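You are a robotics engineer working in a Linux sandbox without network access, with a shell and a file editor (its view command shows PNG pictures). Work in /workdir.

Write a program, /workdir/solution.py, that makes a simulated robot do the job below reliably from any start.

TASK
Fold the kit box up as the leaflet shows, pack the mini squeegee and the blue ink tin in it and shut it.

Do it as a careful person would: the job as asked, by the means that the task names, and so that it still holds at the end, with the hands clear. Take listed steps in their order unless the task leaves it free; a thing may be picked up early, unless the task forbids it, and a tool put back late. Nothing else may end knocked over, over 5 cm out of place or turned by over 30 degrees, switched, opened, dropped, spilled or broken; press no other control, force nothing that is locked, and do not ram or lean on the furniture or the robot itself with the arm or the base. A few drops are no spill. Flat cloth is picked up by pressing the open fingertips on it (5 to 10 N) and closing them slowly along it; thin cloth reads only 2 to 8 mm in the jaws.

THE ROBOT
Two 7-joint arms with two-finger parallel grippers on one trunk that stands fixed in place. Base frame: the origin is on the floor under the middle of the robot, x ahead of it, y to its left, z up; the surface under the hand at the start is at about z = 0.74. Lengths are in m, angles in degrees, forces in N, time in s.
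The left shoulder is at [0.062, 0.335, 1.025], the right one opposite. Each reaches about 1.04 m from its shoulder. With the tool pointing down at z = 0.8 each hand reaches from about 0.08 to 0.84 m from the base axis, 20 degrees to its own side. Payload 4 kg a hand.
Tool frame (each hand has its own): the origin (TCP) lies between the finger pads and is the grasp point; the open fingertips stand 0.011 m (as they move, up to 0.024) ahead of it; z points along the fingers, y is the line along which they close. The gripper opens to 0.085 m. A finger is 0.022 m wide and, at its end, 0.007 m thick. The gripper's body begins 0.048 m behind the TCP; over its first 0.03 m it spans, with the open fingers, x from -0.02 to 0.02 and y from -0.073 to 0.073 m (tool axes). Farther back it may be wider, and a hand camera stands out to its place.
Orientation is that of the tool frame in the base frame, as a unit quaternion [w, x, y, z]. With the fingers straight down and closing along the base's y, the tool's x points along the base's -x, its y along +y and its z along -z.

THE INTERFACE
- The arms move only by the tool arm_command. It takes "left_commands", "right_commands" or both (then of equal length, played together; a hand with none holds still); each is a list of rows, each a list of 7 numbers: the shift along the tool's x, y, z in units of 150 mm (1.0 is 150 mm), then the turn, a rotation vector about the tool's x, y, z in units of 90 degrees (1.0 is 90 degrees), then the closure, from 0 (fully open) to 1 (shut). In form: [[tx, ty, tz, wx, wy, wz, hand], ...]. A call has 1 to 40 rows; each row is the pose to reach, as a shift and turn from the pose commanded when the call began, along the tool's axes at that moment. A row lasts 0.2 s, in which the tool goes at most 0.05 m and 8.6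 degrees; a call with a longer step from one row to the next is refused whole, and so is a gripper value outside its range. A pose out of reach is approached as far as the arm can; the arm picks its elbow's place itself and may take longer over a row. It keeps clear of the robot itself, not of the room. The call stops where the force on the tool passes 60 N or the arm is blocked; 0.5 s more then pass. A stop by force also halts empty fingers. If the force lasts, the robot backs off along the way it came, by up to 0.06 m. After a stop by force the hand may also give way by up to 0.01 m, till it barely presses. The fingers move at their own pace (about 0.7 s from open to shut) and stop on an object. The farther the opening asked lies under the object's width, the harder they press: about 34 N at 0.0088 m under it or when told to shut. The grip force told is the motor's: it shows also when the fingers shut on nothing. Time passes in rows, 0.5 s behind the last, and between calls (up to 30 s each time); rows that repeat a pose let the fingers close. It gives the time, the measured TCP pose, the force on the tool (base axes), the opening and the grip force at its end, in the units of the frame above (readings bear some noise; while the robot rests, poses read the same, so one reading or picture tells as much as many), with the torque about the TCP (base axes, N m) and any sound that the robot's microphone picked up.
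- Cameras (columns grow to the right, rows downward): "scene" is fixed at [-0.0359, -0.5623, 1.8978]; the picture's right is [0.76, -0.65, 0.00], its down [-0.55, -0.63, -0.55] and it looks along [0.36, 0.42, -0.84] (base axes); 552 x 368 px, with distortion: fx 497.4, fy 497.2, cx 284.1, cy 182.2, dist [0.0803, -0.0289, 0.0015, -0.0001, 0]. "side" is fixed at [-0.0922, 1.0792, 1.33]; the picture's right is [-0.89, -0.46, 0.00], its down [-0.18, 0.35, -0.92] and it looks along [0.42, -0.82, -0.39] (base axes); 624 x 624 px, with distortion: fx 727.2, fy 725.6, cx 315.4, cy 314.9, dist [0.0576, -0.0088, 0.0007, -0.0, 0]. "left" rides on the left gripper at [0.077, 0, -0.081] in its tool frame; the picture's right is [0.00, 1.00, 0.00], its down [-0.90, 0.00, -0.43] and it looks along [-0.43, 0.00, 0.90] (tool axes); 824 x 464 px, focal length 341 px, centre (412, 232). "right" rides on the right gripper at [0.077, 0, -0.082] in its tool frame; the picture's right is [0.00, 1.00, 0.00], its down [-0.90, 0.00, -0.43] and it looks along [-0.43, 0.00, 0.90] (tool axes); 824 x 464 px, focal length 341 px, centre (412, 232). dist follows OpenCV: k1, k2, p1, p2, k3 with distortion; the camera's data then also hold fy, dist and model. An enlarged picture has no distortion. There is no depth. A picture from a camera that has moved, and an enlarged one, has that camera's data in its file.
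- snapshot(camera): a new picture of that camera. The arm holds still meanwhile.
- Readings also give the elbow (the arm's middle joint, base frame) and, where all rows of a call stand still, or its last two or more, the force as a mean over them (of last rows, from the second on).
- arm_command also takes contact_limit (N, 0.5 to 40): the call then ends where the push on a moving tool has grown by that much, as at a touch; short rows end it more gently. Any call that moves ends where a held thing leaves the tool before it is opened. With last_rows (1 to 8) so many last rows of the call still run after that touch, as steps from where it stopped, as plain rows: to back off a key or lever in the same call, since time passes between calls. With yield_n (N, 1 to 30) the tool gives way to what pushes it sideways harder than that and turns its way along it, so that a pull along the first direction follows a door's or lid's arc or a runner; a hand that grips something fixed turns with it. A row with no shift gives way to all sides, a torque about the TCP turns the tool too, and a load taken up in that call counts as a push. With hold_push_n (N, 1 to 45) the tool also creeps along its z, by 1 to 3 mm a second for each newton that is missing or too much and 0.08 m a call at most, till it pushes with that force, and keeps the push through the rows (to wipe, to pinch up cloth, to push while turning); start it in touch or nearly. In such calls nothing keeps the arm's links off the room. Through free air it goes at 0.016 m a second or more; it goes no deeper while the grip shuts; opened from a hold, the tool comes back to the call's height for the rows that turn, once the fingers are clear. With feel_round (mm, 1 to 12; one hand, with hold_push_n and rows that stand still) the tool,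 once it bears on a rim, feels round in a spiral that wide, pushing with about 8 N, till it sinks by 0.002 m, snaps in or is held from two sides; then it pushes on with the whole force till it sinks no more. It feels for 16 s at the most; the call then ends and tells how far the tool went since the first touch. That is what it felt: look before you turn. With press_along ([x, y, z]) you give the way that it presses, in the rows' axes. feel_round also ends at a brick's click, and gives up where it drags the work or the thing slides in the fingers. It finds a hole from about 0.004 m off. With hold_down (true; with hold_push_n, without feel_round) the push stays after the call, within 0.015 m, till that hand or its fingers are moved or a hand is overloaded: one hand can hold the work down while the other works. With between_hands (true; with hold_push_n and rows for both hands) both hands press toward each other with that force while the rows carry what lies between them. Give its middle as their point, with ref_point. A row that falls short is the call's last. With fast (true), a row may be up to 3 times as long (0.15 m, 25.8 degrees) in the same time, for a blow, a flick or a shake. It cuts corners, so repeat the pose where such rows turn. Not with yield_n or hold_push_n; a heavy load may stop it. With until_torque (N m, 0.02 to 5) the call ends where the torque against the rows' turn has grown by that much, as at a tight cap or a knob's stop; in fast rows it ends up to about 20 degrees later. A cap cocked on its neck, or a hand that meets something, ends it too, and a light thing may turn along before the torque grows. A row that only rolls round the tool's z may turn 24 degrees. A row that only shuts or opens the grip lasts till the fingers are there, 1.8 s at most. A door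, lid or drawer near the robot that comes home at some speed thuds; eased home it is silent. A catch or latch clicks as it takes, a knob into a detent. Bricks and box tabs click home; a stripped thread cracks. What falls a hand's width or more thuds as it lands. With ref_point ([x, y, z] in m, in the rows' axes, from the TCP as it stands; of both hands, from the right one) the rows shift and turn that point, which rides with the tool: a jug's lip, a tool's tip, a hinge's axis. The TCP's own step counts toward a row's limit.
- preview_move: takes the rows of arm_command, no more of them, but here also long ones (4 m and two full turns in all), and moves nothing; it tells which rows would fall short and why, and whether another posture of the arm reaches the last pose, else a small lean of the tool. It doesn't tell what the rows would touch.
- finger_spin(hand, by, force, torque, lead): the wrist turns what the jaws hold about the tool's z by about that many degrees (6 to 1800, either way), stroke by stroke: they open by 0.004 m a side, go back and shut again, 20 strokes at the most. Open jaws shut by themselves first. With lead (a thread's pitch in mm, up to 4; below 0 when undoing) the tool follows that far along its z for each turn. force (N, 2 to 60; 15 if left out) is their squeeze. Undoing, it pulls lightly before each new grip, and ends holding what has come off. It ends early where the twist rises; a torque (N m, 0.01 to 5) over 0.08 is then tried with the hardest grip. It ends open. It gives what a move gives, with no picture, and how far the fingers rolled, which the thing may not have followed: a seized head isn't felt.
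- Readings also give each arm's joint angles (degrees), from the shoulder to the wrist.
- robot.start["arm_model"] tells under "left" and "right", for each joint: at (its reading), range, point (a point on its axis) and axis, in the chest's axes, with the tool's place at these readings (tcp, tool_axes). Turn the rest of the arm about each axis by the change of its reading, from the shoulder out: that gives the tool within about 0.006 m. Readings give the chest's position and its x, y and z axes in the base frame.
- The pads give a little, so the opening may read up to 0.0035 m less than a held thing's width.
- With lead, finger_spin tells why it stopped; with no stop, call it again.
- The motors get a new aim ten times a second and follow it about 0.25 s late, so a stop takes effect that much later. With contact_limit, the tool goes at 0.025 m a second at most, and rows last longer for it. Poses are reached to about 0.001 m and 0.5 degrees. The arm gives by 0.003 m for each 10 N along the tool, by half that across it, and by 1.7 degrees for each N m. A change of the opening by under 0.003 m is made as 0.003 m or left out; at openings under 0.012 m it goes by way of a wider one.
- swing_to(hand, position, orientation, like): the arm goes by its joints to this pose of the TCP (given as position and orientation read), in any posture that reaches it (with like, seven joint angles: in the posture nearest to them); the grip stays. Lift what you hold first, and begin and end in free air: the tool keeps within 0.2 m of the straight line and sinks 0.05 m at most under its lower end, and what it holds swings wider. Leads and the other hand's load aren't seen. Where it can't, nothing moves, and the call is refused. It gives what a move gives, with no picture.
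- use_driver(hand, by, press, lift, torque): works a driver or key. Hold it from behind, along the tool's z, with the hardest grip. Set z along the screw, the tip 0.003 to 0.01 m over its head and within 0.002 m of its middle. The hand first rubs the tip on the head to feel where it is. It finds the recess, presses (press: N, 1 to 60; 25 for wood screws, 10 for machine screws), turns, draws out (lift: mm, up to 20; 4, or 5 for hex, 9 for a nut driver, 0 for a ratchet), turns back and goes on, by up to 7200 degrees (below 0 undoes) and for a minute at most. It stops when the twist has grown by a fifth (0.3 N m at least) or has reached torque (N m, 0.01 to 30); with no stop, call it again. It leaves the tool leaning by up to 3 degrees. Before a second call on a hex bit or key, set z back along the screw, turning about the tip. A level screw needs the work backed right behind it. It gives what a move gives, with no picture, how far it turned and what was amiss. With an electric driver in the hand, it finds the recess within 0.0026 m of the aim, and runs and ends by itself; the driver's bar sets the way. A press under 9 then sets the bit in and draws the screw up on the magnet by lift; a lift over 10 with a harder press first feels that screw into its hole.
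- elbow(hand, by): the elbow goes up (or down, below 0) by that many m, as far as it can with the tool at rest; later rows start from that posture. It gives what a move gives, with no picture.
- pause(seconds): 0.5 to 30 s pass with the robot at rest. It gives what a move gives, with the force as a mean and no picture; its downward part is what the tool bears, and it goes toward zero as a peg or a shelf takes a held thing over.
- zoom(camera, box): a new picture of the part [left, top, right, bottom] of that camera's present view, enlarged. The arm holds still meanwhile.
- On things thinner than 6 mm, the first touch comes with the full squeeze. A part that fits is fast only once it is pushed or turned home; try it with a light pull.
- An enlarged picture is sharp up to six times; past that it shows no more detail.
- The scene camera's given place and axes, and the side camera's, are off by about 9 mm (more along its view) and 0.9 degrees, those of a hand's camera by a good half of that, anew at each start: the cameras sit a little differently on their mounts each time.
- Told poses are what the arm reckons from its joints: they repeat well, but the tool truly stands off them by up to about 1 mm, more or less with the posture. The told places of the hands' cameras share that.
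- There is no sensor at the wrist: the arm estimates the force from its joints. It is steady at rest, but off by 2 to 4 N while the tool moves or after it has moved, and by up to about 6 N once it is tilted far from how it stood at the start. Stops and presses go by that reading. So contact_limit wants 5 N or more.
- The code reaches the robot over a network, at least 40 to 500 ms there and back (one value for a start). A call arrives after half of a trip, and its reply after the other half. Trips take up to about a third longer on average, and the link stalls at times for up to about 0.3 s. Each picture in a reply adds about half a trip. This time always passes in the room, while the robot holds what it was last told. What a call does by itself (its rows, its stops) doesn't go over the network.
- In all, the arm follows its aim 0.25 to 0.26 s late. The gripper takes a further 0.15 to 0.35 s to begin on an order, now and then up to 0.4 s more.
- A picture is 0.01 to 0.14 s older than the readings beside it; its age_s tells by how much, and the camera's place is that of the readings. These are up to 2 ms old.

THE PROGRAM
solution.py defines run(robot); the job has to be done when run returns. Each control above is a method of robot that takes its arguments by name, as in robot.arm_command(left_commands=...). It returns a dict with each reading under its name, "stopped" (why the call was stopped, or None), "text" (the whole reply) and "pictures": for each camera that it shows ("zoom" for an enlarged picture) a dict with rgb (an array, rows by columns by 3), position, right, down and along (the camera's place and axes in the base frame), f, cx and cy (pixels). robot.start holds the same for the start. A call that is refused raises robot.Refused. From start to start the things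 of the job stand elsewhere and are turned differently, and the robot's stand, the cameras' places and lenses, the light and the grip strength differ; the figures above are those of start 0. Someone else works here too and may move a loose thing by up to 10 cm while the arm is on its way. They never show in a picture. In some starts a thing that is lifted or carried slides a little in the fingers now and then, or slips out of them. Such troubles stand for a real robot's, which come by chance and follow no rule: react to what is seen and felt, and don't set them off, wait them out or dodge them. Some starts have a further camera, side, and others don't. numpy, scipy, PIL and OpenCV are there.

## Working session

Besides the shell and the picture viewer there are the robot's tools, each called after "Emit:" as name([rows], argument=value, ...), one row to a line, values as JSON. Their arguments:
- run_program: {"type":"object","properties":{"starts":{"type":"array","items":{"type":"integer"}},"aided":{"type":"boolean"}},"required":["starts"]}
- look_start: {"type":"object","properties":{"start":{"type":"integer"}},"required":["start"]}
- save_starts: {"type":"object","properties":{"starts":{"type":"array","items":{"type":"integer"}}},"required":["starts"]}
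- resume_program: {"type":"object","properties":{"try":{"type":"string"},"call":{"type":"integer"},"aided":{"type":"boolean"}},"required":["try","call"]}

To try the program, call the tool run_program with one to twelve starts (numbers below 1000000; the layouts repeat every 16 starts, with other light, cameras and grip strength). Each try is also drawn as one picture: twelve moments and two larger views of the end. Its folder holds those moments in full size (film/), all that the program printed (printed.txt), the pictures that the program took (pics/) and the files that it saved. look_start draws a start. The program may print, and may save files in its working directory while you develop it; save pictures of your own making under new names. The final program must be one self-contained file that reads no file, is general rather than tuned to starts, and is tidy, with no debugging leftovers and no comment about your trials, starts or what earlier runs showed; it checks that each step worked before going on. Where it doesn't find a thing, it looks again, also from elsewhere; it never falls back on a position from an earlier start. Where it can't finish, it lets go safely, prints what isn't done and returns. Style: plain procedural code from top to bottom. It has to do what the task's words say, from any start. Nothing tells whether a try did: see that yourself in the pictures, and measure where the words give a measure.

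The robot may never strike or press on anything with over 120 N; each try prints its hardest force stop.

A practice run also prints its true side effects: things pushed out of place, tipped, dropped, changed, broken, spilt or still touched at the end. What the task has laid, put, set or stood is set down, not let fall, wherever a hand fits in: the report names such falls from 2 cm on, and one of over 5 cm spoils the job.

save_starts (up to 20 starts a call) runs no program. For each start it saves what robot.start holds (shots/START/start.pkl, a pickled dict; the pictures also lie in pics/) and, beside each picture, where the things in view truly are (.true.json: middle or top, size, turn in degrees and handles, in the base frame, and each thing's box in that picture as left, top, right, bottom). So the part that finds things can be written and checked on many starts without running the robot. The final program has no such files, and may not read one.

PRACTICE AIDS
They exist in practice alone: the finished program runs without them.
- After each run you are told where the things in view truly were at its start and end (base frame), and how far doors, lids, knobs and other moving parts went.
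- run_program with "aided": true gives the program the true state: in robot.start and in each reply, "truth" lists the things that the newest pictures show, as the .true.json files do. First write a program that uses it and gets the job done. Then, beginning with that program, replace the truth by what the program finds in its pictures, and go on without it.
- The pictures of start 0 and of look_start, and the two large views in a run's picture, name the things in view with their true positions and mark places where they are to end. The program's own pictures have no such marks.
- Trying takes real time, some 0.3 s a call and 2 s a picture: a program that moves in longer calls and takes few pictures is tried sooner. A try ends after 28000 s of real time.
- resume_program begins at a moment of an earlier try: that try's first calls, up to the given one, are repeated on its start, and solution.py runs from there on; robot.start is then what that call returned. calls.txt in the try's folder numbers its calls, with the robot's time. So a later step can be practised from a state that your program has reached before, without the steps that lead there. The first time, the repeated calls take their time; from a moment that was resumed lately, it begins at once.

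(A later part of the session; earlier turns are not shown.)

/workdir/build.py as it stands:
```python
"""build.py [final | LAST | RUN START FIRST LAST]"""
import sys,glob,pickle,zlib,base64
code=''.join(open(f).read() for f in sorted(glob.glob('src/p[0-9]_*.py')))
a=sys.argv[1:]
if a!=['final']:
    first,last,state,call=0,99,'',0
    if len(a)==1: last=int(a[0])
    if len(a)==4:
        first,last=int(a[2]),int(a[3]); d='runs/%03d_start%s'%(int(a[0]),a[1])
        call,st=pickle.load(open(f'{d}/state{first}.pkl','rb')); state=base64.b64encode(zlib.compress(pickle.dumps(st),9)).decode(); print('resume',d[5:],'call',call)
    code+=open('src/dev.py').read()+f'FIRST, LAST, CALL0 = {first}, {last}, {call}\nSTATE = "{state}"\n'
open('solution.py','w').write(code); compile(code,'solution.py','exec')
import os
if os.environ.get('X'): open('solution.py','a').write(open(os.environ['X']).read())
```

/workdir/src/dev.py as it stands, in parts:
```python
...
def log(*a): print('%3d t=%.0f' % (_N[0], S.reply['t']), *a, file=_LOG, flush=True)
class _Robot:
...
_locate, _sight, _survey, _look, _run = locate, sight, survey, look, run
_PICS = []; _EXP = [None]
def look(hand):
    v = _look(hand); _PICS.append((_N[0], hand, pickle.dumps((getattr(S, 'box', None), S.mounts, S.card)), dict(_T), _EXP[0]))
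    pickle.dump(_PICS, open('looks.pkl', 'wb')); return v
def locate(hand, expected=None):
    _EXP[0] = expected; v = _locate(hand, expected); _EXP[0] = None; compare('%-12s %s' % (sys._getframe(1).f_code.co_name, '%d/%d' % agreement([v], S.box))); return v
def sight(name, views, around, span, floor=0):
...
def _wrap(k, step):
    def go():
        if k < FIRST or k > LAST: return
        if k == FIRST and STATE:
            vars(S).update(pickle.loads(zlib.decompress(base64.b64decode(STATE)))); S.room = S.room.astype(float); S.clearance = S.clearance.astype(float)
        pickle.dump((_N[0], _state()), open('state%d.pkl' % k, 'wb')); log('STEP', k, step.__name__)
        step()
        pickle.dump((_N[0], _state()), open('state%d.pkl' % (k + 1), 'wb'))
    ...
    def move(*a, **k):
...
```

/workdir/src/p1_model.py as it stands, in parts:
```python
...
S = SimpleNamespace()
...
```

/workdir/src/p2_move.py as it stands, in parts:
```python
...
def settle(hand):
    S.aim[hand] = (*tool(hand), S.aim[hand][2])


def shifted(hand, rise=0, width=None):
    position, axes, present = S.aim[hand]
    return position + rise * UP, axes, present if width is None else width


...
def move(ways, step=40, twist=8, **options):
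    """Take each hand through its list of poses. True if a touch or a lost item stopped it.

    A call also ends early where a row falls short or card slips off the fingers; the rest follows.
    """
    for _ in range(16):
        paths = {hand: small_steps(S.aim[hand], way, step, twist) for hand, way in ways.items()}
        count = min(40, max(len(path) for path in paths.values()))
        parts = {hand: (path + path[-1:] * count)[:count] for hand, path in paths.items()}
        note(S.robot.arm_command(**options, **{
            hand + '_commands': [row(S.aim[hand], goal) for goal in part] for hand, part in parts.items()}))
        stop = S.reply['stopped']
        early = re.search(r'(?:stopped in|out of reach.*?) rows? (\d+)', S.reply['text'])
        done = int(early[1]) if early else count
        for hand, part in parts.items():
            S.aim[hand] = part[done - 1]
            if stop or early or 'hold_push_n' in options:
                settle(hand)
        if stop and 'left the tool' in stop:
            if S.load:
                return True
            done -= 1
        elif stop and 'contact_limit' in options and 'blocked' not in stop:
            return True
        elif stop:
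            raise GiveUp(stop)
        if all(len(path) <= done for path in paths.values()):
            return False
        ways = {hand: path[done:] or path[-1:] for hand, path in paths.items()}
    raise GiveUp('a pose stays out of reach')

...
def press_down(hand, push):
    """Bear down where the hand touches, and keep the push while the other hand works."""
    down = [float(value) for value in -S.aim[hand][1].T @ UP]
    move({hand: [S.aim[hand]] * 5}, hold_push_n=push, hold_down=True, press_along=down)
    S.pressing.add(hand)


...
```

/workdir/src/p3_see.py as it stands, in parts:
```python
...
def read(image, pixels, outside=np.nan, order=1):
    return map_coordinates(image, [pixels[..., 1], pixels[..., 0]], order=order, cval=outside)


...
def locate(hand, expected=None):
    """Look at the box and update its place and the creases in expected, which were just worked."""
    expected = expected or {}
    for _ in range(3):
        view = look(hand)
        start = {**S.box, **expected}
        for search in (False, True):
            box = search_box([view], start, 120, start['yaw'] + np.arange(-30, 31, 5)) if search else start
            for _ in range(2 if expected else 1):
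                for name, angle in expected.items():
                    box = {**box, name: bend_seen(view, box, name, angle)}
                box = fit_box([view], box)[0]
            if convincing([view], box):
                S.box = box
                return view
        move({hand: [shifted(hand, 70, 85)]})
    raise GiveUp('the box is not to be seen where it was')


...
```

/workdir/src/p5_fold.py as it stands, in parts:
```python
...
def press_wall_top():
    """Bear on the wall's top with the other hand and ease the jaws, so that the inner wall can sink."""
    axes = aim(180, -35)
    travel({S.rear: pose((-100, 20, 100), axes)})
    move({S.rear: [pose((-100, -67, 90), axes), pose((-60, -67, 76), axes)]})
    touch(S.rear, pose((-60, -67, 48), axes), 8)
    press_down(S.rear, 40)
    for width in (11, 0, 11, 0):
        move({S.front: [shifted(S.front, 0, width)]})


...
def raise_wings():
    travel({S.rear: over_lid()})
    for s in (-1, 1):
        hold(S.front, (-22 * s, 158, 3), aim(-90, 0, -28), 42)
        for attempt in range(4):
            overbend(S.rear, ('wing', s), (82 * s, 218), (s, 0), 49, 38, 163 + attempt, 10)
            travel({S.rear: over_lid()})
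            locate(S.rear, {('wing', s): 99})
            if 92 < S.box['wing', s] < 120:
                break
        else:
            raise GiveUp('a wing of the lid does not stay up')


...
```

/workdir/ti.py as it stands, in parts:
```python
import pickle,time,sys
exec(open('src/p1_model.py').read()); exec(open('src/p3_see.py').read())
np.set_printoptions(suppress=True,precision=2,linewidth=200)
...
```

```bash
cd /workdir && for d in 063_start18 063_start24 064_start19 064_start20; do echo "== $d $(grep click runs/$d/log.txt | head -1 | cut -c1-40)"; grep "press_wall_top" runs/$d/moves.txt | tail -6 | cut -c1-170 | sed 's/roll_inner_wall:[0-9]* *[a-z_:0-9]* //'; done; grep -h "touch:" runs/064_start26/moves.txt | head -1 | cut -c100-; grep -n "S.pressing" src/*.py
```

```text
== 063_start18 203 t=462 >> press_wall_top:1000 roll_in
199 458.1 touch:253 press_wall_top:997 roll_inner_wall left [-72.2 -67.8  89.5] [-0.1 -1.3  2.2] 0.0 [ 75  39  11 111  59  30  60] stopped in row 5 (left hand): the force
200 459.8 press_down:316 press_wall_top:998 roll_inner left [-72.7 -69.4  88.1] [-6.3  3.9 39.8] 0.0 [ 76  39  12 111  60  29  58] 
201 461.2 press_wall_top:1000 right [ -0.7 -70.1  49.8] [ 0.1 -2.  -0.2] 11.5 [ 42  43  14  97 -14  42 -21] 
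202 462.3 press_wall_top:1000 right [ -0.5 -70.2  49.8] [-0.2 -2.7 -0.4] 9.7 [ 42  43  14  97 -14  42 -20] 
203 463.8 press_wall_top:1000 right [  0.6 -71.1  50.2] [ 0.1 -3.4 -0.8] 11.2 [ 42  43  14  97 -14  42 -21] 
204 465.1 press_wall_top:1000 right [  0.8 -70.3  50.3] [ 0.5 -3.7 -1.2] 10.1 [ 42  43  14  97 -14  42 -21] 
== 063_start24 214 t=466 >> press_wall_top:1000 roll_in
212 464.9 touch:253 press_wall_top:997 roll_inner_wall left [-73.5 -66.7  88.7] [-0.6  0.2  0.8] 0.0 [ 78  38  16 116  63  24  58] stopped in row 5 (left hand): the force
213 466.5 press_down:316 press_wall_top:998 roll_inner left [-73.6 -67.8  87.5] [-6.7  3.9 41. ] 0.0 [ 80  38  18 116  66  23  54] 
214 467.8 press_wall_top:1000 right [ -0.7 -68.7  51.1] [-0.5 -2.1 -1. ] 11.6 [ 40  42  10  96 -10  42 -28] 
215 469.1 press_wall_top:1000 right [ -0.5 -68.6  51.2] [-1.  -1.6 -1.6] 9.7 [ 40  42   9  96 -10  42 -28] 
216 470.4 press_wall_top:1000 right [  0.1 -69.1  51.4] [-1.3 -1.7 -2.1] 11.6 [ 40  42  10  96 -10  42 -28] 
217 471.6 press_wall_top:1000 right [  0.3 -68.7  51.6] [-1.8 -2.3 -1.4] 9.7 [ 40  42  10  96 -10  42 -28] 
== 064_start19 218 t=464 >> press_wall_top:1000 roll_in
216 462.6 touch:253 press_wall_top:997 roll_inner_wall left [-74.4 -67.8  89.6] [-1.5  2.4  1.8] 0.0 [ 83  37  13 117  62  29  53] stopped in row 5 (left hand): the force
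217 464.2 press_down:316 press_wall_top:998 roll_inner left [-74.5 -68.8  88.4] [-7.2  7.1 40.3] 0.0 [ 84  37  14 118  64  28  50] 
218 465.5 press_wall_top:1000 right [  0.5 -69.5  49.4] [ 2.  -3.5 -1.6] 11.3 [ 49  40  18 106 -19  38 -22] 
219 466.7 press_wall_top:1000 right [  0.6 -69.6  49.5] [-0.2 -4.  -1.5] 9.6 [ 49  40  18 106 -19  38 -22] 
220 467.9 press_wall_top:1000 right [  0.9 -69.8  49.9] [-0.8 -3.9 -0.6] 11.6 [ 50  40  19 106 -19  38 -22] 
221 469.1 press_wall_top:1000 right [  1.3 -69.4  50. ] [ 1.  -2.7 -0.5] 9.6 [ 49  39  18 106 -19  37 -22] 
== 064_start20 219 t=503 >> press_wall_top:1000 roll_in
215 498.2 touch:253 press_wall_top:997 roll_inner_wall left [-72.9 -67.8  89.6] [ 3.2 -1.3  0. ] 0.0 [ 72  39  10 110  59  31  61] stopped in row 5 (left hand): the force
216 499.9 press_down:316 press_wall_top:998 roll_inner left [-72.8 -69.5  88.1] [-3.1  1.8 40.7] 0.0 [ 74  40  11 110  61  30  58] 
217 501.3 press_wall_top:1000 right [ -0.1 -69.   50.1] [ 0.1 -0.8  1.5] 11.2 [ 35  44   4  94  -4  43 -28] 
218 502.6 press_wall_top:1000 right [  0.2 -68.9  50.2] [ 0.4 -2.4  0.9] 9.3 [ 35  44   4  94  -4  42 -28] 
219 504.1 press_wall_top:1000 right [  0.1 -69.1  50.4] [ 0.7 -1.8  0. ] 11.2 [ 35  43   4  94  -4  42 -28] 
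220 505.4 press_wall_top:1000 right [  0.  -68.8  50.6] [ 0.2 -2.7 -0.6] 9.6 [ 35  44   4  93  -4  43 -28] 
  47 -21  98  24  40 -13] 
src/p2_move.py:167:        if hand in S.pressing:
src/p2_move.py:168:            S.pressing.remove(hand)
src/p2_move.py:184:    S.pressing.add(hand)
src/p6_shut.py:128:        if hand not in S.pressing and opening(hand) < 20:
src/p6_shut.py:151:    S.pressing, S.card, S.items = set(), {}, {}
```

```bash
cd /workdir && python3 - <<'E'
s=open('src/p2_move.py').read()
s=s.replace('''    A call also ends early where a row falls short or card slips off the fingers; the rest follows.
    """
    for _ in range(16):
''','''    A call also ends early where a row falls short, card slips off the fingers or a jolt overloads
    the hand that holds the box down. That hand then presses anew, and the rest follows.
    """
    jolts = 0
    for _ in range(16):
''')
s=s.replace('''        if stop and 'left the tool' in stop:
''','''        holders = [hand for hand in S.pressing if hand not in ways and stop and f'({hand} hand)' in stop]
        if holders and jolts < 2:
            settle(holders[0])
            press_down(holders[0], S.pressing[holders[0]])
            jolts, done = jolts + 1, done - 1
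        elif stop and 'left the tool' in stop:
''')
s=s.replace("elif stop and 'contact_limit' in options and 'blocked' not in stop:","elif stop and 'contact_limit' in options and 'blocked' not in stop and not holders:")
s=s.replace('''        if hand in S.pressing:
            S.pressing.remove(hand)
''','''        if S.pressing.pop(hand, 0):
''')
s=s.replace("S.pressing.add(hand)","S.pressing[hand] = push")
open('src/p2_move.py','w').write(s)
s=open('src/p6_shut.py').read()
s=s.replace("S.pressing, S.card, S.items = set(), {}, {}","S.pressing, S.card, S.items = {}, {}, {}")
open('src/p6_shut.py','w').write(s)
s=open('src/p5_fold.py').read()
s=s.replace('''    for width in (11, 0, 11, 0):
        move({S.front: [shifted(S.front, 0, width)]})
''','''    for width in (11, 11, 12, 13, 15, 18, 11, 12):
        move({S.front: [shifted(S.front, 0, width)]})
        move({S.front: [shifted(S.front, 0, 0)]})
        if S.clicks > 1:
            break
''')
open('src/p5_fold.py','w').write(s)
s=open('src/dev.py').read()
s=s.replace("S.clearance = S.clearance.astype(float)\n        pickle","S.clearance = S.clearance.astype(float)\n            if isinstance(S.pressing, set): S.pressing = {h: 35 for h in S.pressing}\n        pickle")
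open('src/dev.py','w').write(s)
E
cat > tmp/fake.py <<'E'

_inner_getattr = _Robot.__getattr__
_FAKED = []
def _fake(s, name):
    call = _inner_getattr(s, name)
    if name != 'arm_command': return call
    def wrapped(**kw):
        r = call(**kw)
        f = sys._getframe(2)
        if f.f_code.co_name == 'raise_front' and r['right_gripper_width'] > 0.05 and r['right_position'][2] > 0.84 and not _FAKED and not r['stopped']:
            _FAKED.append(1)
            r = call(left_commands=[[0, 0, -0.03, 0, 0, 0, 1]])
            r['stopped'] = 'stopped in row 1 (left hand): the force on the tool passed its limit at 60 N (faked)'
            r['text'] += '\n' + r['stopped']; log('faked stop')
        return r
    return wrapped
_Robot.__getattr__ = _fake
E
X=tmp/fake.py python3 build.py 64 26 3 7
```

```text
resume 064_start26 call 141
```

Emit:
resume_program(try="064_start26", call=141, aided=true)

```text
start 26: the program ran to its end; ended at 726 s after 169 calls; force stops 0; side effects: none; picture: runs/065_start26/film.png
truly, at the start (base frame, m): kit box middle [0.485, 0.15, 0.741], turned 5.0 degrees; mini squeegee middle [0.617, -0.245, 0.748], turned 107.0 degrees; kit box inside top [0.485, 0.152, 0.743], turned 5.0 degrees; blue ink tin middle [0.493, -0.103, 0.748], turned -163.0 degrees; kit box back wall middle [0.477, 0.251, 0.741], turned to -0.0 degrees (shut 90.0, open 0.0); kit box right side middle [0.601, 0.16, 0.741], turned to -0.0 degrees (shut 90.0, open 0.0); kit box right back ear middle [0.592, 0.258, 0.741], turned to 0.0 degrees (shut 90.0, open 0.0); kit box left side middle [0.37, 0.14, 0.741], turned to -0.0 degrees (shut 90.0, open 0.0); kit box front wall middle [0.494, 0.05, 0.741], turned to -0.0 degrees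 (shut 90.0, open 0.0); kit box left back ear middle [0.362, 0.238, 0.741], turned to 0.0 degrees (shut 90.0, open 0.0); kit box lid middle [0.468, 0.346, 0.741], turned to 0.0 degrees (shut 90.0, open 0.0); kit box right front ear middle [0.609, 0.063, 0.741], turned to -0.0 degrees (shut 90.0, open 0.0); kit box right lid wing middle [0.572, 0.358, 0.741], turned to 0.0 degrees (shut 90.0, open 0.0); kit box wall top middle [0.497, 0.018, 0.741], turned to -0.0 degrees (shut 90.0, open 0.0); kit box inner wall middle [0.5, -0.014, 0.741], turned to -0.0 degrees (shut 90.0, open 0.0); kit box left front ear middle [0.379, 0.043, 0.741], turned to -0.0 degrees (shut 90.0, open 0.0)
truly, at the end (base frame, m): kit box middle [0.51, 0.016, 0.741], turned 0.0 degrees; mini squeegee middle [0.51, 0.047, 0.751], turned -179.0 degrees; kit box inside top [0.51, 0.018, 0.743], turned 0.0 degrees; blue ink tin middle [0.51, -0.003, 0.751], turned -112.0 degrees; box leaflet middle [0.828, 0.29, 0.873], turned -82.0 degrees; kit box back wall middle [0.509, 0.089, 0.771], turned to 87.9 degrees (shut 90.0, open 0.0); kit box left back ear middle [0.452, 0.084, 0.771], turned to 89.5 degrees (shut 90.0, open 0.0); kit box right back ear middle [0.566, 0.085, 0.771], turned to 89.5 degrees (shut 90.0, open 0.0); kit box wall top middle [0.51, -0.053, 0.799], turned to 90.9 degrees (shut 90.0, open 0.0); kit box front wall middle [0.51, -0.056, 0.771], turned to 89.5 degrees (shut 90.0, open 0.0); kit box left front ear middle [0.453, -0.053, 0.771], turned to 89.6 degrees (shut 90.0, open 0.0); kit box inner wall middle [0.51, -0.049, 0.771], turned to 88.6 degrees (shut 90.0, open 0.0); kit box lid flap middle [0.51, -0.044, 0.773], turned to 86.7 degrees (shut 90.0, open 0.0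); kit box right front ear middle [0.567, -0.052, 0.771], turned to 89.6 degrees (shut 90.0, open 0.0); kit box lid middle [0.51, 0.023, 0.798], turned to 92.9 degrees (shut 90.0, open 0.0)
truly, parts that move: kit box back wall turns from 90 (shut) to 0 (open) degrees: -0 at the start, -0.2 to 90.4 on the way, 87.9 at the end; kit box right side turns from 90 (shut) to 0 (open) degrees: -0 at the start, -0 to 159.2 on the way, 90 at the end; kit box right back ear turns from 90 (shut) to 0 (open) degrees: 0 at the start, -72.5 to 145.1 on the way, 89.5 at the end; kit box left side turns from 90 (shut) to 0 (open) degrees: -0 at the start, -0 to 157.8 on the way, 90 at the end; kit box front wall turns from 90 (shut) to 0 (open) degrees: -0 at the start, -0.1 to 90.4 on the way, 89.5 at the end; kit box left back ear turns from 90 (shut) to 0 (open) degrees: 0 at the start, -68 to 147.5 on the way, 89.5 at the end; kit box lid turns from 90 (shut) to 0 (open) degrees: 0 at the start, -0.5 to 93 on the way, 92.9 at the end; kit box right front ear turns from 90 (shut) to 0 (open) degrees: -0 at the start, -72.5 to 145.6 on the way, 89.6 at the end
The box is folded, packed and shut.
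```

```bash
cd /workdir && grep -n "fake\|>>" runs/065_start26/log.txt | cut -c1-150; grep -n "raise_front" runs/065_start26/moves.txt | tail -9 | cut -c1-150; cat src/p2_move.py | sed -n 88,130p
```

```text
2:158 t=368 faked stop
4:171 t=398 >> wrapped:1368 roll_inner_wall:1041 fold_front ['heard: click, click']
12:153 356.6 wrapped:1368 raise_front:984 fold_front:1059 right [   0.2 -132.9   66.1] [-2.3  4.3 -0.6] 3.2 [  8  44 -26  95  24  46 -44] 
13:154 360.8 wrapped:1368 raise_front:986 fold_front:1059 right [  0.1 -73.4 125.1] [-2.7 -1.6 -8.1] 2.9 [ 15  42 -28  85  22  59 -48] 
14:156 368.2 wrapped:1368 raise_front:988 fold_front:1059 right [   0.4 -100.4  118.5] [-0.9  4.7 -9.5] 2.9 [ 11  41 -29  89  22  55 -45] 
15:157 370.2 wrapped:1368 raise_front:989 fold_front:1059 right [  -0.2 -100.5  118.4] [-2.8  1.  -0.2] 60.1 [ 10  41 -29  89  22  55 -45] 
16:158 371.0 wrapped:1372 raise_front:989 fold_front:1059 left [ 0.7 48.3 23.3] [ 1.4 -2.4 25.9] 0.0 [-18  62 -47 104  15  19 158] 
17:159 372.6 wrapped:1368 press_down:322 raise_front:989  left [ 0.7 48.3 23.2] [-0.2 -0.9 34.1] 0.0 [-18  62 -47 104  16  19 158] 
18:160 373.5 wrapped:1368 raise_front:989 fold_front:1059 right [   0.6 -105.2  117.9] [-2.8  2.1 -0.7] 60.1 [ 11  41 -28  89  22  56 -46] 
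19:161 374.5 wrapped:1368 raise_front:990 fold_front:1059 right [  -0.5 -105.1  162.7] [-1.5  1.8 -0.2] 60.1 [ 11  38 -29  86  20  62 -44] 
20:162 376.9 wrapped:1368 travel:313 raise_front:991 fold right [   0.9 -189.5  179.3] [-0.6  1.3 -0.9] 85.0 [ -1  33 -31  92  19  61 -34] 
    """Take each hand through its list of poses. True if a touch or a lost item stopped it.

    A call also ends early where a row falls short, card slips off the fingers or a jolt overloads
    the hand that holds the box down. That hand then presses anew, and the rest follows.
    """
    jolts = 0
    for _ in range(16):
        paths = {hand: small_steps(S.aim[hand], way, step, twist) for hand, way in ways.items()}
        count = min(40, max(len(path) for path in paths.values()))
        parts = {hand: (path + path[-1:] * count)[:count] for hand, path in paths.items()}
        note(S.robot.arm_command(**options, **{
            hand + '_commands': [row(S.aim[hand], goal) for goal in part] for hand, part in parts.items()}))
        stop = S.reply['stopped']
        early = re.search(r'(?:stopped in|out of reach.*?) rows? (\d+)', S.reply['text'])
        done = int(early[1]) if early else count
        for hand, part in parts.items():
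            S.aim[hand] = part[done - 1]
            if stop or early or 'hold_push_n' in options:
                settle(hand)
        holders = [hand for hand in S.pressing if hand not in ways and stop and f'({hand} hand)' in stop]
        if holders and jolts < 2:
            settle(holders[0])
            press_down(holders[0], S.pressing[holders[0]])
            jolts, done = jolts + 1, done - 1
        elif stop and 'left the tool' in stop:
            if S.load:
                return True
            done -= 1
        elif stop and 'contact_limit' in options and 'blocked' not in stop and not holders:
            return True
        elif stop:
            raise GiveUp(stop)
        if all(len(path) <= done for path in paths.values()):
            return False
        ways = {hand: path[done:] or path[-1:] for hand, path in paths.items()}
    raise GiveUp('a pose stays out of reach')


def touch(hand, goal, limit=6, step=3):
    return move({hand: [goal]}, step, contact_limit=limit)


def wait(seconds):
```

```bash
cd /workdir && python3 - <<'E'
s=open('src/p5_fold.py').read()
s=s.replace("49, 38, 163 + attempt, 10)","49, 38, 157 + 2 * attempt, 10)").replace("locate(S.rear, {('wing', s): 99})","locate(S.rear, {('wing', s): 96})")
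open('src/p5_fold.py','w').write(s)
s=open('src/p3_see.py').read()
s=s.replace("                S.box = box\n                return view\n","                S.box = box\n                return\n")
open('src/p3_see.py','w').write(s)
s=open('src/dev.py').read()
s=s.replace("v = _look(hand); _PICS","v = _look(hand); _LAST[:] = [v]; _PICS").replace("_PICS = []; _EXP","_LAST = []; _PICS = []; _EXP")
s=s.replace("v = _locate(hand, expected); _EXP[0] = None;","_locate(hand, expected); v = _LAST[0]; _EXP[0] = None;")
open('src/dev.py','w').write(s)
E
python3 build.py final && python3 -m pyflakes solution.py 2>&1 | head; wc -l solution.py; awk 'length>124' solution.py | wc -l
python3 - <<'E'
import ast,re
src=open('/workdir/solution.py').read(); t=ast.parse(src)
names=[n.name for n in t.body if isinstance(n,(ast.FunctionDef,ast.ClassDef))]+[x.id for n in t.body if isinstance(n,ast.Assign) for g in n.targets for x in ast.walk(g) if isinstance(x,ast.Name)]
print('unused:',[n for n in names if len(re.findall(r'\b'+n+r'\b',src))<2])
E
python3 build.py 99
```

```text
python3.13: No module named pyflakes
1261 solution.py
0
unused: ['run']
```

Emit:
run_program(starts=[33,38,42,35,46,47], aided=true)

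```text
start 33: the program ran to its end; ended at 721 s after 301 calls; force stops 0; side effects: none; picture: runs/066_start33/film.png
truly, at the start (base frame, m): kit box middle [0.473, 0.141, 0.741], turned -177.0 degrees; mini squeegee middle [0.422, -0.268, 0.748], turned -22.0 degrees; kit box inside top [0.473, 0.139, 0.743], turned -177.0 degrees; blue ink tin middle [0.354, -0.185, 0.748], turned 89.0 degrees; kit box lid flap middle [0.486, -0.146, 0.741], turned to -0.0 degrees (shut 90.0, open 0.0); kit box right side middle [0.357, 0.136, 0.741], turned to -0.0 degrees (shut 90.0, open 0.0); kit box front wall middle [0.468, 0.242, 0.741], turned to -0.0 degrees (shut 90.0, open 0.0); kit box right front ear middle [0.353, 0.233, 0.741], turned to -0.0 degrees (shut 90.0, open 0.0); kit box wall top middle [0.467, 0.274, 0.741], turned to -0.0 degrees (shut 90.0, open 0.0); kit box back wall middle [0.477, 0.04, 0.741], turned to -0.0 degrees (shut 90.0, open 0.0); kit box lid middle [0.482, -0.055, 0.741], turned to 0.0 degrees (shut 90.0, open 0.0); kit box right back ear middle [0.362, 0.038, 0.741], turned to 0.0 degrees (shut 90.0, open 0.0); kit box left lid wing middle [0.585, -0.054, 0.741], turned to 0.0 degrees (shut 90.0, open 0.0); kit box inner wall middle [0.465, 0.306, 0.741], turned to -0.0 degrees (shut 90.0, open 0.0); kit box left side middle [0.588, 0.146, 0.741], turned to -0.0 degrees (shut 90.0, open 0.0); kit box right lid wing middle [0.378, -0.063, 0.741], turned to 0.0 degrees (shut 90.0, open 0.0)
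truly, at the end (base frame, m): kit box middle [0.438, 0.004, 0.741], turned 180.0 degrees; mini squeegee middle [0.437, -0.027, 0.751], turned 1.0 degrees; kit box inside top [0.438, 0.002, 0.743], turned 180.0 degrees; blue ink tin middle [0.44, 0.032, 0.751], turned -178.0 degrees; lid middle [0.78, -0.5, 0.821], turned -85.0 degrees; empty teal ink tub middle [0.78, -0.5, 0.781], turned -85.0 degrees; kit box wall top middle [0.438, 0.072, 0.799], turned to 91.4 degrees (shut 90.0, open 0.0); kit box front wall middle [0.438, 0.076, 0.771], turned to 89.5 degrees (shut 90.0, open 0.0); kit box left front ear middle [0.495, 0.072, 0.771], turned to 89.6 degrees (shut 90.0, open 0.0); kit box inner wall middle [0.438, 0.069, 0.771], turned to 87.9 degrees (shut 90.0, open 0.0); kit box back wall middle [0.438, -0.069, 0.771], turned to 87.9 degrees (shut 90.0, open 0.0); kit box left back ear middle [0.495, -0.065, 0.771], turned to 89.5 degrees (shut 90.0, open 0.0); kit box lid flap middle [0.438, 0.064, 0.772], turned to 86.4 degrees (shut 90.0, open 0.0); kit box right front ear middle [0.381, 0.072, 0.771], turned to 89.6 degrees (shut 90.0, open 0.0); kit box right back ear middle [0.381, -0.065, 0.771], turned to 89.5 degrees (shut 90.0, open 0.0)
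truly, parts that move: kit box lid flap turns from 90 (shut) to 0 (open) degrees: -0 at the start, -0 to 114.1 on the way, 86.4 at the end; kit box right side turns from 90 (shut) to 0 (open) degrees: -0 at the start, -0 to 158.5 on the way, 90 at the end; kit box front wall turns from 90 (shut) to 0 (open) degrees: -0 at the start, -0.1 to 90.5 on the way, 89.5 at the end; kit box right front ear turns from 90 (shut) to 0 (open) degrees: -0 at the start, -70.1 to 145.4 on the way, 89.6 at the end; kit box wall top turns from 90 (shut) to 0 (open) degrees: -0 at the start, -0.2 to 96.3 on the way, 91.4 at the end; kit box back wall turns from 90 (shut) to 0 (open) degrees: -0 at the start, -0.2 to 90.4 on the way, 87.9 at the end; kit box lid turns from 90 (shut) to 0 (open) degrees: 0 at the start, -0.4 to 93.5 on the way, 93.5 at the end; kit box right back ear turns from 90 (shut) to 0 (open) degrees: 0 at the start, -70.1 to 146.8 on the way, 89.5 at the end
The box is folded, packed and shut.

start 38: the program ran to its end; ended at 893 s after 362 calls; force stops 0; side effects: none; picture: runs/066_start38/film.png
truly, at the start (base frame, m): kit box middle [0.435, 0.261, 0.741], turned 140.0 degrees; mini squeegee middle [0.245, -0.172, 0.748], turned -110.0 degrees; kit box inside top [0.434, 0.259, 0.743], turned 140.0 degrees; blue ink tin middle [0.381, -0.071, 0.748], turned 98.0 degrees; kit box left lid wing middle [0.386, 0.041, 0.741], turned to 0.0 degrees (shut 90.0, open 0.0); kit box lid flap middle [0.25, 0.041, 0.741], turned to -0.0 degrees (shut 90.0, open 0.0); kit box lid middle [0.308, 0.11, 0.741], turned to 0.0 degrees (shut 90.0, open 0.0); kit box left back ear middle [0.46, 0.112, 0.741], turned to 0.0 degrees (shut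 90.0, open 0.0); kit box front wall middle [0.5, 0.338, 0.741], turned to -0.0 degrees (shut 90.0, open 0.0); kit box wall top middle [0.52, 0.362, 0.741], turned to -0.0 degrees (shut 90.0, open 0.0); kit box back wall middle [0.37, 0.183, 0.741], turned to -0.0 degrees (shut 90.0, open 0.0); kit box right side middle [0.346, 0.335, 0.741], turned to -0.0 degrees (shut 90.0, open 0.0); kit box right front ear middle [0.409, 0.41, 0.741], turned to -0.0 degrees (shut 90.0, open 0.0); kit box inner wall middle [0.541, 0.387, 0.741], turned to -0.0 degrees (shut 90.0, open 0.0); kit box left side middle [0.523, 0.186, 0.741], turned to -0.0 degrees (shut 90.0, open 0.0); kit box left front ear middle [0.586, 0.261, 0.741], turned to -0.0 degrees (shut 90.0, open 0.0)
truly, at the end (base frame, m): kit box middle [0.45, 0.006, 0.741], turned 178.0 degrees; mini squeegee middle [0.451, -0.023, 0.751], turned 178.0 degrees; kit box inside top [0.449, 0.004, 0.743], turned 178.0 degrees; blue ink tin middle [0.452, 0.035, 0.751], turned 146.0 degrees; lid middle [0.78, -0.4, 0.821], turned -85.0 degrees; empty teal ink tub middle [0.78, -0.4, 0.781], turned -85.0 degrees; box leaflet middle [0.744, 0.21, 0.873], turned -90.0 degrees; kit box wall top middle [0.452, 0.074, 0.799], turned to 93.3 degrees (shut 90.0, open 0.0); kit box front wall middle [0.452, 0.077, 0.771], turned to 89.5 degrees (shut 90.0, open 0.0); kit box left front ear middle [0.509, 0.072, 0.771], turned to 89.6 degrees (shut 90.0, open 0.0); kit box back wall middle [0.447, -0.067, 0.771], turned to 87.9 degrees (shut 90.0, open 0.0); kit box inner wall middle [0.452, 0.07, 0.77], turned to 86.1 degrees (shut 90.0, open 0.0); kit box left back ear middle [0.505, -0.065, 0.771], turned to 89.5 degrees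 (shut 90.0, open 0.0); kit box lid flap middle [0.451, 0.066, 0.772], turned to 86.5 degrees (shut 90.0, open 0.0); kit box right front ear middle [0.394, 0.076, 0.771], turned to 89.6 degrees (shut 90.0, open 0.0); kit box right back ear middle [0.39, -0.061, 0.771], turned to 89.5 degrees (shut 90.0, open 0.0)
truly, parts that move: kit box left lid wing turns from 90 (shut) to 0 (open) degrees: 0 at the start, 0 to 159.9 on the way, 94.3 at the end; kit box lid flap turns from 90 (shut) to 0 (open) degrees: -0 at the start, -0 to 114.6 on the way, 86.5 at the end; kit box lid turns from 90 (shut) to 0 (open) degrees: 0 at the start, -0.8 to 93.4 on the way, 93.2 at the end; kit box left back ear turns from 90 (shut) to 0 (open) degrees: 0 at the start, -75.4 to 143.9 on the way, 89.5 at the end; kit box front wall turns from 90 (shut) to 0 (open) degrees: -0 at the start, -0.1 to 90.6 on the way, 89.5 at the end; kit box wall top turns from 90 (shut) to 0 (open) degrees: -0 at the start, -0.3 to 95 on the way, 93.3 at the end; kit box back wall turns from 90 (shut) to 0 (open) degrees: -0 at the start, -2.1 to 90.4 on the way, 87.9 at the end; kit box right side turns from 90 (shut) to 0 (open) degrees: -0 at the start, -0 to 159.8 on the way, 89.8 at the end
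The box is folded, packed and shut.

start 42: the program ran to its end; ended at 753 s after 305 calls; force stops 0; side effects: none; picture: runs/066_start42/film.png
truly, at the start (base frame, m): kit box middle [0.485, 0.151, 0.741], turned 5.0 degrees; mini squeegee middle [0.617, -0.245, 0.748], turned 107.0 degrees; kit box inside top [0.485, 0.152, 0.743], turned 5.0 degrees; blue ink tin middle [0.493, -0.103, 0.748], turned -163.0 degrees; kit box back wall middle [0.477, 0.251, 0.741], turned to -0.0 degrees (shut 90.0, open 0.0); kit box right back ear middle [0.592, 0.258, 0.741], turned to 0.0 degrees (shut 90.0, open 0.0); kit box right side middle [0.601, 0.161, 0.741], turned to -0.0 degrees (shut 90.0, open 0.0); kit box inner wall middle [0.5, -0.014, 0.741], turned to -0.0 degrees (shut 90.0, open 0.0); kit box left back ear middle [0.362, 0.238, 0.741], turned to 0.0 degrees (shut 90.0, open 0.0); kit box lid middle [0.468, 0.346, 0.741], turned to 0.0 degrees (shut 90.0, open 0.0); kit box left side middle [0.37, 0.141, 0.741], turned to -0.0 degrees (shut 90.0, open 0.0); kit box front wall middle [0.494, 0.05, 0.741], turned to -0.0 degrees (shut 90.0, open 0.0); kit box wall top middle [0.497, 0.018, 0.741], turned to -0.0 degrees (shut 90.0, open 0.0); kit box right lid wing middle [0.571, 0.358, 0.741], turned to 0.0 degrees (shut 90.0, open 0.0); kit box right front ear middle [0.609, 0.063, 0.741], turned to -0.0 degrees (shut 90.0, open 0.0); kit box left lid wing middle [0.365, 0.34, 0.741], turned to 0.0 degrees (shut 90.0, open 0.0)
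truly, at the end (base frame, m): kit box middle [0.504, 0.014, 0.741], turned 1.0 degrees; mini squeegee middle [0.506, 0.041, 0.751], turned -180.0 degrees; kit box inside top [0.503, 0.016, 0.743], turned 1.0 degrees; blue ink tin middle [0.506, -0.009, 0.751], turned -112.0 degrees; box leaflet middle [0.828, 0.29, 0.873], turned -82.0 degrees; kit box back wall middle [0.503, 0.087, 0.771], turned to 87.9 degrees (shut 90.0, open 0.0); kit box left back ear middle [0.446, 0.082, 0.771], turned to 89.5 degrees (shut 90.0, open 0.0); kit box right back ear middle [0.56, 0.083, 0.771], turned to 89.5 degrees (shut 90.0, open 0.0); kit box wall top middle [0.504, -0.055, 0.8], turned to 89.9 degrees (shut 90.0, open 0.0); kit box front wall middle [0.504, -0.058, 0.771], turned to 89.5 degrees (shut 90.0, open 0.0); kit box left front ear middle [0.447, -0.055, 0.771], turned to 89.6 degrees (shut 90.0, open 0.0); kit box inner wall middle [0.504, -0.051, 0.771], turned to 89.4 degrees (shut 90.0, open 0.0); kit box lid flap middle [0.504, -0.046, 0.772], turned to 86.6 degrees (shut 90.0, open 0.0); kit box right front ear middle [0.561, -0.054, 0.771], turned to 89.6 degrees (shut 90.0, open 0.0); kit box lid middle [0.503, 0.021, 0.798], turned to 93.2 degrees (shut 90.0, open 0.0)
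truly, parts that move: kit box back wall turns from 90 (shut) to 0 (open) degrees: -0 at the start, -0.2 to 90.4 on the way, 87.9 at the end; kit box right back ear turns from 90 (shut) to 0 (open) degrees: 0 at the start, -69.8 to 147.6 on the way, 89.5 at the end; kit box right side turns from 90 (shut) to 0 (open) degrees: -0 at the start, -0 to 158.4 on the way, 89.9 at the end; kit box inner wall turns from 90 (shut) to 0 (open) degrees: -0 at the start, -1.6 to 100.1 on the way, 89.4 at the end; kit box left back ear turns from 90 (shut) to 0 (open) degrees: 0 at the start, -71.4 to 147.1 on the way, 89.5 at the end; kit box lid turns from 90 (shut) to 0 (open) degrees: 0 at the start, -0.5 to 93.3 on the way, 93.2 at the end; kit box left side turns from 90 (shut) to 0 (open) degrees: -0 at the start, -0 to 158.9 on the way, 89.9 at the end; kit box front wall turns from 90 (shut) to 0 (open) degrees: -0 at the start, -0.1 to 90.5 on the way, 89.5 at the end
The box is folded, packed and shut.

start 35: the program ran to its end; ended at 713 s after 311 calls; force stops 0; side effects: none; picture: runs/066_start35/film.png
truly, at the start (base frame, m): kit box middle [0.439, 0.116, 0.741], turned -24.0 degrees; mini squeegee middle [0.322, -0.205, 0.748], turned 167.0 degrees; kit box inside top [0.44, 0.117, 0.743], turned -24.0 degrees; blue ink tin middle [0.471, -0.19, 0.748], turned 46.0 degrees; kit box right back ear middle [0.584, 0.159, 0.741], turned to 0.0 degrees (shut 90.0, open 0.0); kit box back wall middle [0.48, 0.208, 0.741], turned to -0.0 degrees (shut 90.0, open 0.0); kit box right side middle [0.545, 0.069, 0.741], turned to -0.0 degrees (shut 90.0, open 0.0); box leaflet middle [0.745, 0.218, 0.873], turned -99.0 degrees; kit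 box right lid wing middle [0.614, 0.257, 0.741], turned to 0.0 degrees (shut 90.0, open 0.0); kit box lid middle [0.518, 0.296, 0.741], turned to 0.0 degrees (shut 90.0, open 0.0); kit box right front ear middle [0.506, -0.02, 0.741], turned to -0.0 degrees (shut 90.0, open 0.0); kit box front wall middle [0.399, 0.023, 0.741], turned to -0.0 degrees (shut 90.0, open 0.0); kit box left back ear middle [0.373, 0.252, 0.741], turned to 0.0 degrees (shut 90.0, open 0.0); kit box left side middle [0.333, 0.162, 0.741], turned to -0.0 degrees (shut 90.0, open 0.0); kit box wall top middle [0.386, -0.006, 0.741], turned to -0.0 degrees (shut 90.0, open 0.0); lid middle [0.83, -0.4, 0.821], turned -85.0 degrees
truly, at the end (base frame, m): kit box middle [0.423, 0.012, 0.741], turned -4.0 degrees; mini squeegee middle [0.428, 0.038, 0.751], turned 177.0 degrees; kit box inside top [0.423, 0.014, 0.743], turned -4.0 degrees; blue ink tin middle [0.422, -0.012, 0.751], turned 111.0 degrees; box leaflet middle [0.745, 0.218, 0.873], turned -99.0 degrees; lid middle [0.83, -0.4, 0.821], turned -85.0 degrees; empty teal ink tub middle [0.83, -0.4, 0.781], turned -85.0 degrees; kit box back wall middle [0.427, 0.084, 0.771], turned to 87.9 degrees (shut 90.0, open 0.0); kit box right back ear middle [0.484, 0.077, 0.771], turned to 89.5 degrees (shut 90.0, open 0.0); kit box left back ear middle [0.37, 0.084, 0.771], turned to 89.5 degrees (shut 90.0, open 0.0); kit box wall top middle [0.419, -0.056, 0.799], turned to 91.1 degrees (shut 90.0, open 0.0); kit box right front ear middle [0.476, -0.06, 0.771], turned to 89.6 degrees (shut 90.0, open 0.0); kit box front wall middle [0.418, -0.06, 0.771], turned to 89.5 degrees (shut 90.0, open 0.0); kit box inner wall middle [0.419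, -0.053, 0.771], turned to 88.2 degrees (shut 90.0, open 0.0); kit box lid flap middle [0.419, -0.048, 0.772], turned to 86.2 degrees (shut 90.0, open 0.0); kit box left front ear middle [0.362, -0.053, 0.771], turned to 89.6 degrees (shut 90.0, open 0.0)
truly, parts that move: kit box right back ear turns from 90 (shut) to 0 (open) degrees: 0 at the start, -73.3 to 147.7 on the way, 89.5 at the end; kit box back wall turns from 90 (shut) to 0 (open) degrees: -0 at the start, -0.2 to 90.4 on the way, 87.9 at the end; kit box right side turns from 90 (shut) to 0 (open) degrees: -0 at the start, -0 to 159.5 on the way, 89.8 at the end; kit box right lid wing turns from 90 (shut) to 0 (open) degrees: 0 at the start, 0 to 160.6 on the way, 94.4 at the end; kit box lid turns from 90 (shut) to 0 (open) degrees: 0 at the start, -0.4 to 93.7 on the way, 93.6 at the end; kit box right front ear turns from 90 (shut) to 0 (open) degrees: -0 at the start, -73.3 to 146.5 on the way, 89.6 at the end; kit box front wall turns from 90 (shut) to 0 (open) degrees: -0 at the start, -0.1 to 90.5 on the way, 89.5 at the end; kit box left back ear turns from 90 (shut) to 0 (open) degrees: 0 at the start, -69.8 to 147.5 on the way, 89.5 at the end
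The box is folded, packed and shut.

start 46: the program ran to its end; ended at 775 s after 307 calls; force stops 0; side effects: none; picture: runs/066_start46/film.png
truly, at the start (base frame, m): kit box middle [0.389, 0.216, 0.741], turned 8.0 degrees; mini squeegee middle [0.394, -0.076, 0.748], turned -23.0 degrees; kit box inside top [0.389, 0.217, 0.743], turned 8.0 degrees; blue ink tin middle [0.508, -0.169, 0.748], turned -140.0 degrees; box leaflet middle [0.73, 0.311, 0.873], turned -87.0 degrees; kit box right side middle [0.504, 0.232, 0.741], turned to -0.0 degrees (shut 90.0, open 0.0); kit box right back ear middle [0.49, 0.328, 0.741], turned to 0.0 degrees (shut 90.0, open 0.0); kit box right front ear middle [0.517, 0.135, 0.741], turned to -0.0 degrees (shut 90.0, open 0.0); kit box back wall middle [0.375, 0.315, 0.741], turned to -0.0 degrees (shut 90.0, open 0.0); kit box right lid wing middle [0.464, 0.428, 0.741], turned to 0.0 degrees (shut 90.0, open 0.0); kit box front wall middle [0.403, 0.116, 0.741], turned to -0.0 degrees (shut 90.0, open 0.0); kit box wall top middle [0.408, 0.084, 0.741], turned to -0.0 degrees (shut 90.0, open 0.0); kit box lid middle [0.362, 0.41, 0.741], turned to -0.0 degrees (shut 90.0, open 0.0); kit box inner wall middle [0.412, 0.052, 0.741], turned to -0.0 degrees (shut 90.0, open 0.0); kit box left side middle [0.275, 0.199, 0.741], turned to -0.0 degrees (shut 90.0, open 0.0); kit box left back ear middle [0.261, 0.296, 0.741], turned to 0.0 degrees (shut 90.0, open 0.0)
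truly, at the end (base frame, m): kit box middle [0.441, 0.02, 0.741], turned 2.0 degrees; mini squeegee middle [0.445, 0.051, 0.751], turned 1.0 degrees; kit box inside top [0.441, 0.021, 0.743], turned 2.0 degrees; blue ink tin middle [0.446, -0.003, 0.751], turned -71.0 degrees; box leaflet middle [0.73, 0.311, 0.873], turned -87.0 degrees; lid middle [0.83, -0.4, 0.821], turned -85.0 degrees; kit box back wall middle [0.439, 0.092, 0.771], turned to 88.0 degrees (shut 90.0, open 0.0); kit box right back ear middle [0.497, 0.09, 0.771], turned to 89.5 degrees (shut 90.0, open 0.0); empty teal ink tub middle [0.83, -0.4, 0.781], turned -85.0 degrees; kit box left back ear middle [0.382, 0.087, 0.771], turned to 89.5 degrees (shut 90.0, open 0.0); kit box wall top middle [0.443, -0.049, 0.8], turned to 90.4 degrees (shut 90.0, open 0.0); kit box front wall middle [0.443, -0.052, 0.771], turned to 89.5 degrees (shut 90.0, open 0.0); kit box right front ear middle [0.5, -0.047, 0.771], turned to 89.6 degrees (shut 90.0, open 0.0); kit box inner wall middle [0.443, -0.045, 0.771], turned to 88.9 degrees (shut 90.0, open 0.0); kit box lid middle [0.441, 0.027, 0.797], turned to 94.2 degrees (shut 90.0, open 0.0); kit box left front ear middle [0.386, -0.05, 0.771], turned to 89.6 degrees (shut 90.0, open 0.0)
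truly, parts that move: kit box right side turns from 90 (shut) to 0 (open) degrees: -0 at the start, -0 to 160.4 on the way, 89.9 at the end; kit box right back ear turns from 90 (shut) to 0 (open) degrees: 0 at the start, -76.1 to 145.9 on the way, 89.5 at the end; kit box right front ear turns from 90 (shut) to 0 (open) degrees: -0 at the start, -76.1 to 145.9 on the way, 89.6 at the end; kit box back wall turns from 90 (shut) to 0 (open) degrees: -0 at the start, -0.2 to 90.4 on the way, 88 at the end; kit box right lid wing turns from 90 (shut) to 0 (open) degrees: 0 at the start, 0 to 161.1 on the way, 94.7 at the end; kit box front wall turns from 90 (shut) to 0 (open) degrees: -0 at the start, -0.1 to 90.5 on the way, 89.5 at the end; kit box wall top turns from 90 (shut) to 0 (open) degrees: -0 at the start, -0.2 to 97.2 on the way, 90.4 at the end; kit box lid turns from 90 (shut) to 0 (open) degrees: -0 at the start, -0.4 to 94.3 on the way, 94.2 at the end
The box is folded, packed and shut.

start 47: the program ran to its end; ended at 1047 s after 422 calls; force stops 1, the hardest at 60 N; side effects: none; picture: runs/066_start47/film.png
truly, at the start (base frame, m): kit box middle [0.607, 0.122, 0.741], turned 20.0 degrees; mini squeegee middle [0.403, -0.041, 0.748], turned 41.0 degrees; kit box inside top [0.606, 0.123, 0.743], turned 20.0 degrees; blue ink tin middle [0.539, -0.19, 0.748], turned -159.0 degrees; kit box left lid wing middle [0.442, 0.274, 0.741], turned to 0.0 degrees (shut 90.0, open 0.0); kit box left back ear middle [0.465, 0.174, 0.741], turned to 0.0 degrees (shut 90.0, open 0.0); kit box lid middle [0.54, 0.306, 0.741], turned to 0.0 degrees (shut 90.0, open 0.0); kit box back wall middle [0.573, 0.216, 0.741],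 turned to -0.0 degrees (shut 90.0, open 0.0); kit box lid flap middle [0.51, 0.392, 0.741], turned to -0.0 degrees (shut 90.0, open 0.0); kit box left side middle [0.498, 0.082, 0.741], turned to -0.0 degrees (shut 90.0, open 0.0); kit box right lid wing middle [0.637, 0.345, 0.741], turned to 0.0 degrees (shut 90.0, open 0.0); kit box right back ear middle [0.683, 0.253, 0.741], turned to 0.0 degrees (shut 90.0, open 0.0); kit box left front ear middle [0.531, -0.009, 0.741], turned to -0.0 degrees (shut 90.0, open 0.0); kit box right side middle [0.716, 0.161, 0.741], turned to -0.0 degrees (shut 90.0, open 0.0); kit box inner wall middle [0.663, -0.034, 0.741], turned to -0.0 degrees (shut 90.0, open 0.0); kit box front wall middle [0.641, 0.027, 0.741], turned to -0.0 degrees (shut 90.0, open 0.0)
truly, at the end (base frame, m): kit box middle [0.517, -0.006, 0.741], turned -1.0 degrees; mini squeegee middle [0.519, 0.024, 0.751], turned -1.0 degrees; kit box inside top [0.518, -0.004, 0.743], turned -1.0 degrees; blue ink tin middle [0.517, -0.029, 0.751], turned -92.0 degrees; kit box lid flap middle [0.523, 0.208, 0.863], turned to 57.0 degrees (shut 90.0, open 0.0); kit box lid middle [0.522, 0.169, 0.79], turned to 47.1 degrees (shut 90.0, open 0.0); kit box left lid wing middle [0.442, 0.158, 0.807], turned to 95.8 degrees (shut 90.0, open 0.0); kit box right lid wing middle [0.602, 0.154, 0.808], turned to 94.3 degrees (shut 90.0, open 0.0); kit box wall top middle [0.516, -0.074, 0.8], turned to 86.5 degrees (shut 90.0, open 0.0); kit box back wall middle [0.52, 0.095, 0.741], turned to 0.0 degrees (shut 90.0, open 0.0); kit box front wall middle [0.516, -0.078, 0.771], turned to 89.5 degrees (shut 90.0, open 0.0); kit box left front ear middle [0.459, -0.073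, 0.771], turned to 89.6 degrees (shut 90.0, open 0.0); kit box left back ear middle [0.462, 0.068, 0.771], turned to 82.7 degrees (shut 90.0, open 0.0); kit box inner wall middle [0.516, -0.07, 0.771], turned to 92.7 degrees (shut 90.0, open 0.0); kit box right front ear middle [0.573, -0.076, 0.771], turned to 89.6 degrees (shut 90.0, open 0.0); kit box right back ear middle [0.579, 0.07, 0.771], turned to 71.4 degrees (shut 90.0, open 0.0)
truly, parts that move: kit box left lid wing turns from 90 (shut) to 0 (open) degrees: 0 at the start, 0 to 160.8 on the way, 95.8 at the end; kit box left back ear turns from 90 (shut) to 0 (open) degrees: 0 at the start, -72.3 to 140 on the way, 82.7 at the end; kit box lid turns from 90 (shut) to 0 (open) degrees: 0 at the start, -0.1 to 89.2 on the way, 47.1 at the end; kit box back wall turns from 90 (shut) to 0 (open) degrees: -0 at the start, -0.8 to 10.1 on the way, 0 at the end; kit box lid flap turns from 90 (shut) to 0 (open) degrees: -0 at the start, -0 to 102.7 on the way, 57 at the end; kit box left side turns from 90 (shut) to 0 (open) degrees: -0 at the start, -0 to 159.2 on the way, 89.7 at the end; kit box right lid wing turns from 90 (shut) to 0 (open) degrees: 0 at the start, 0 to 158.9 on the way, 94.3 at the end; kit box right back ear turns from 90 (shut) to 0 (open) degrees: 0 at the start, -74.7 to 123.2 on the way, 71.4 at the end
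Stopped: the lid does not stay shut. Not done: shutting the lid.
```

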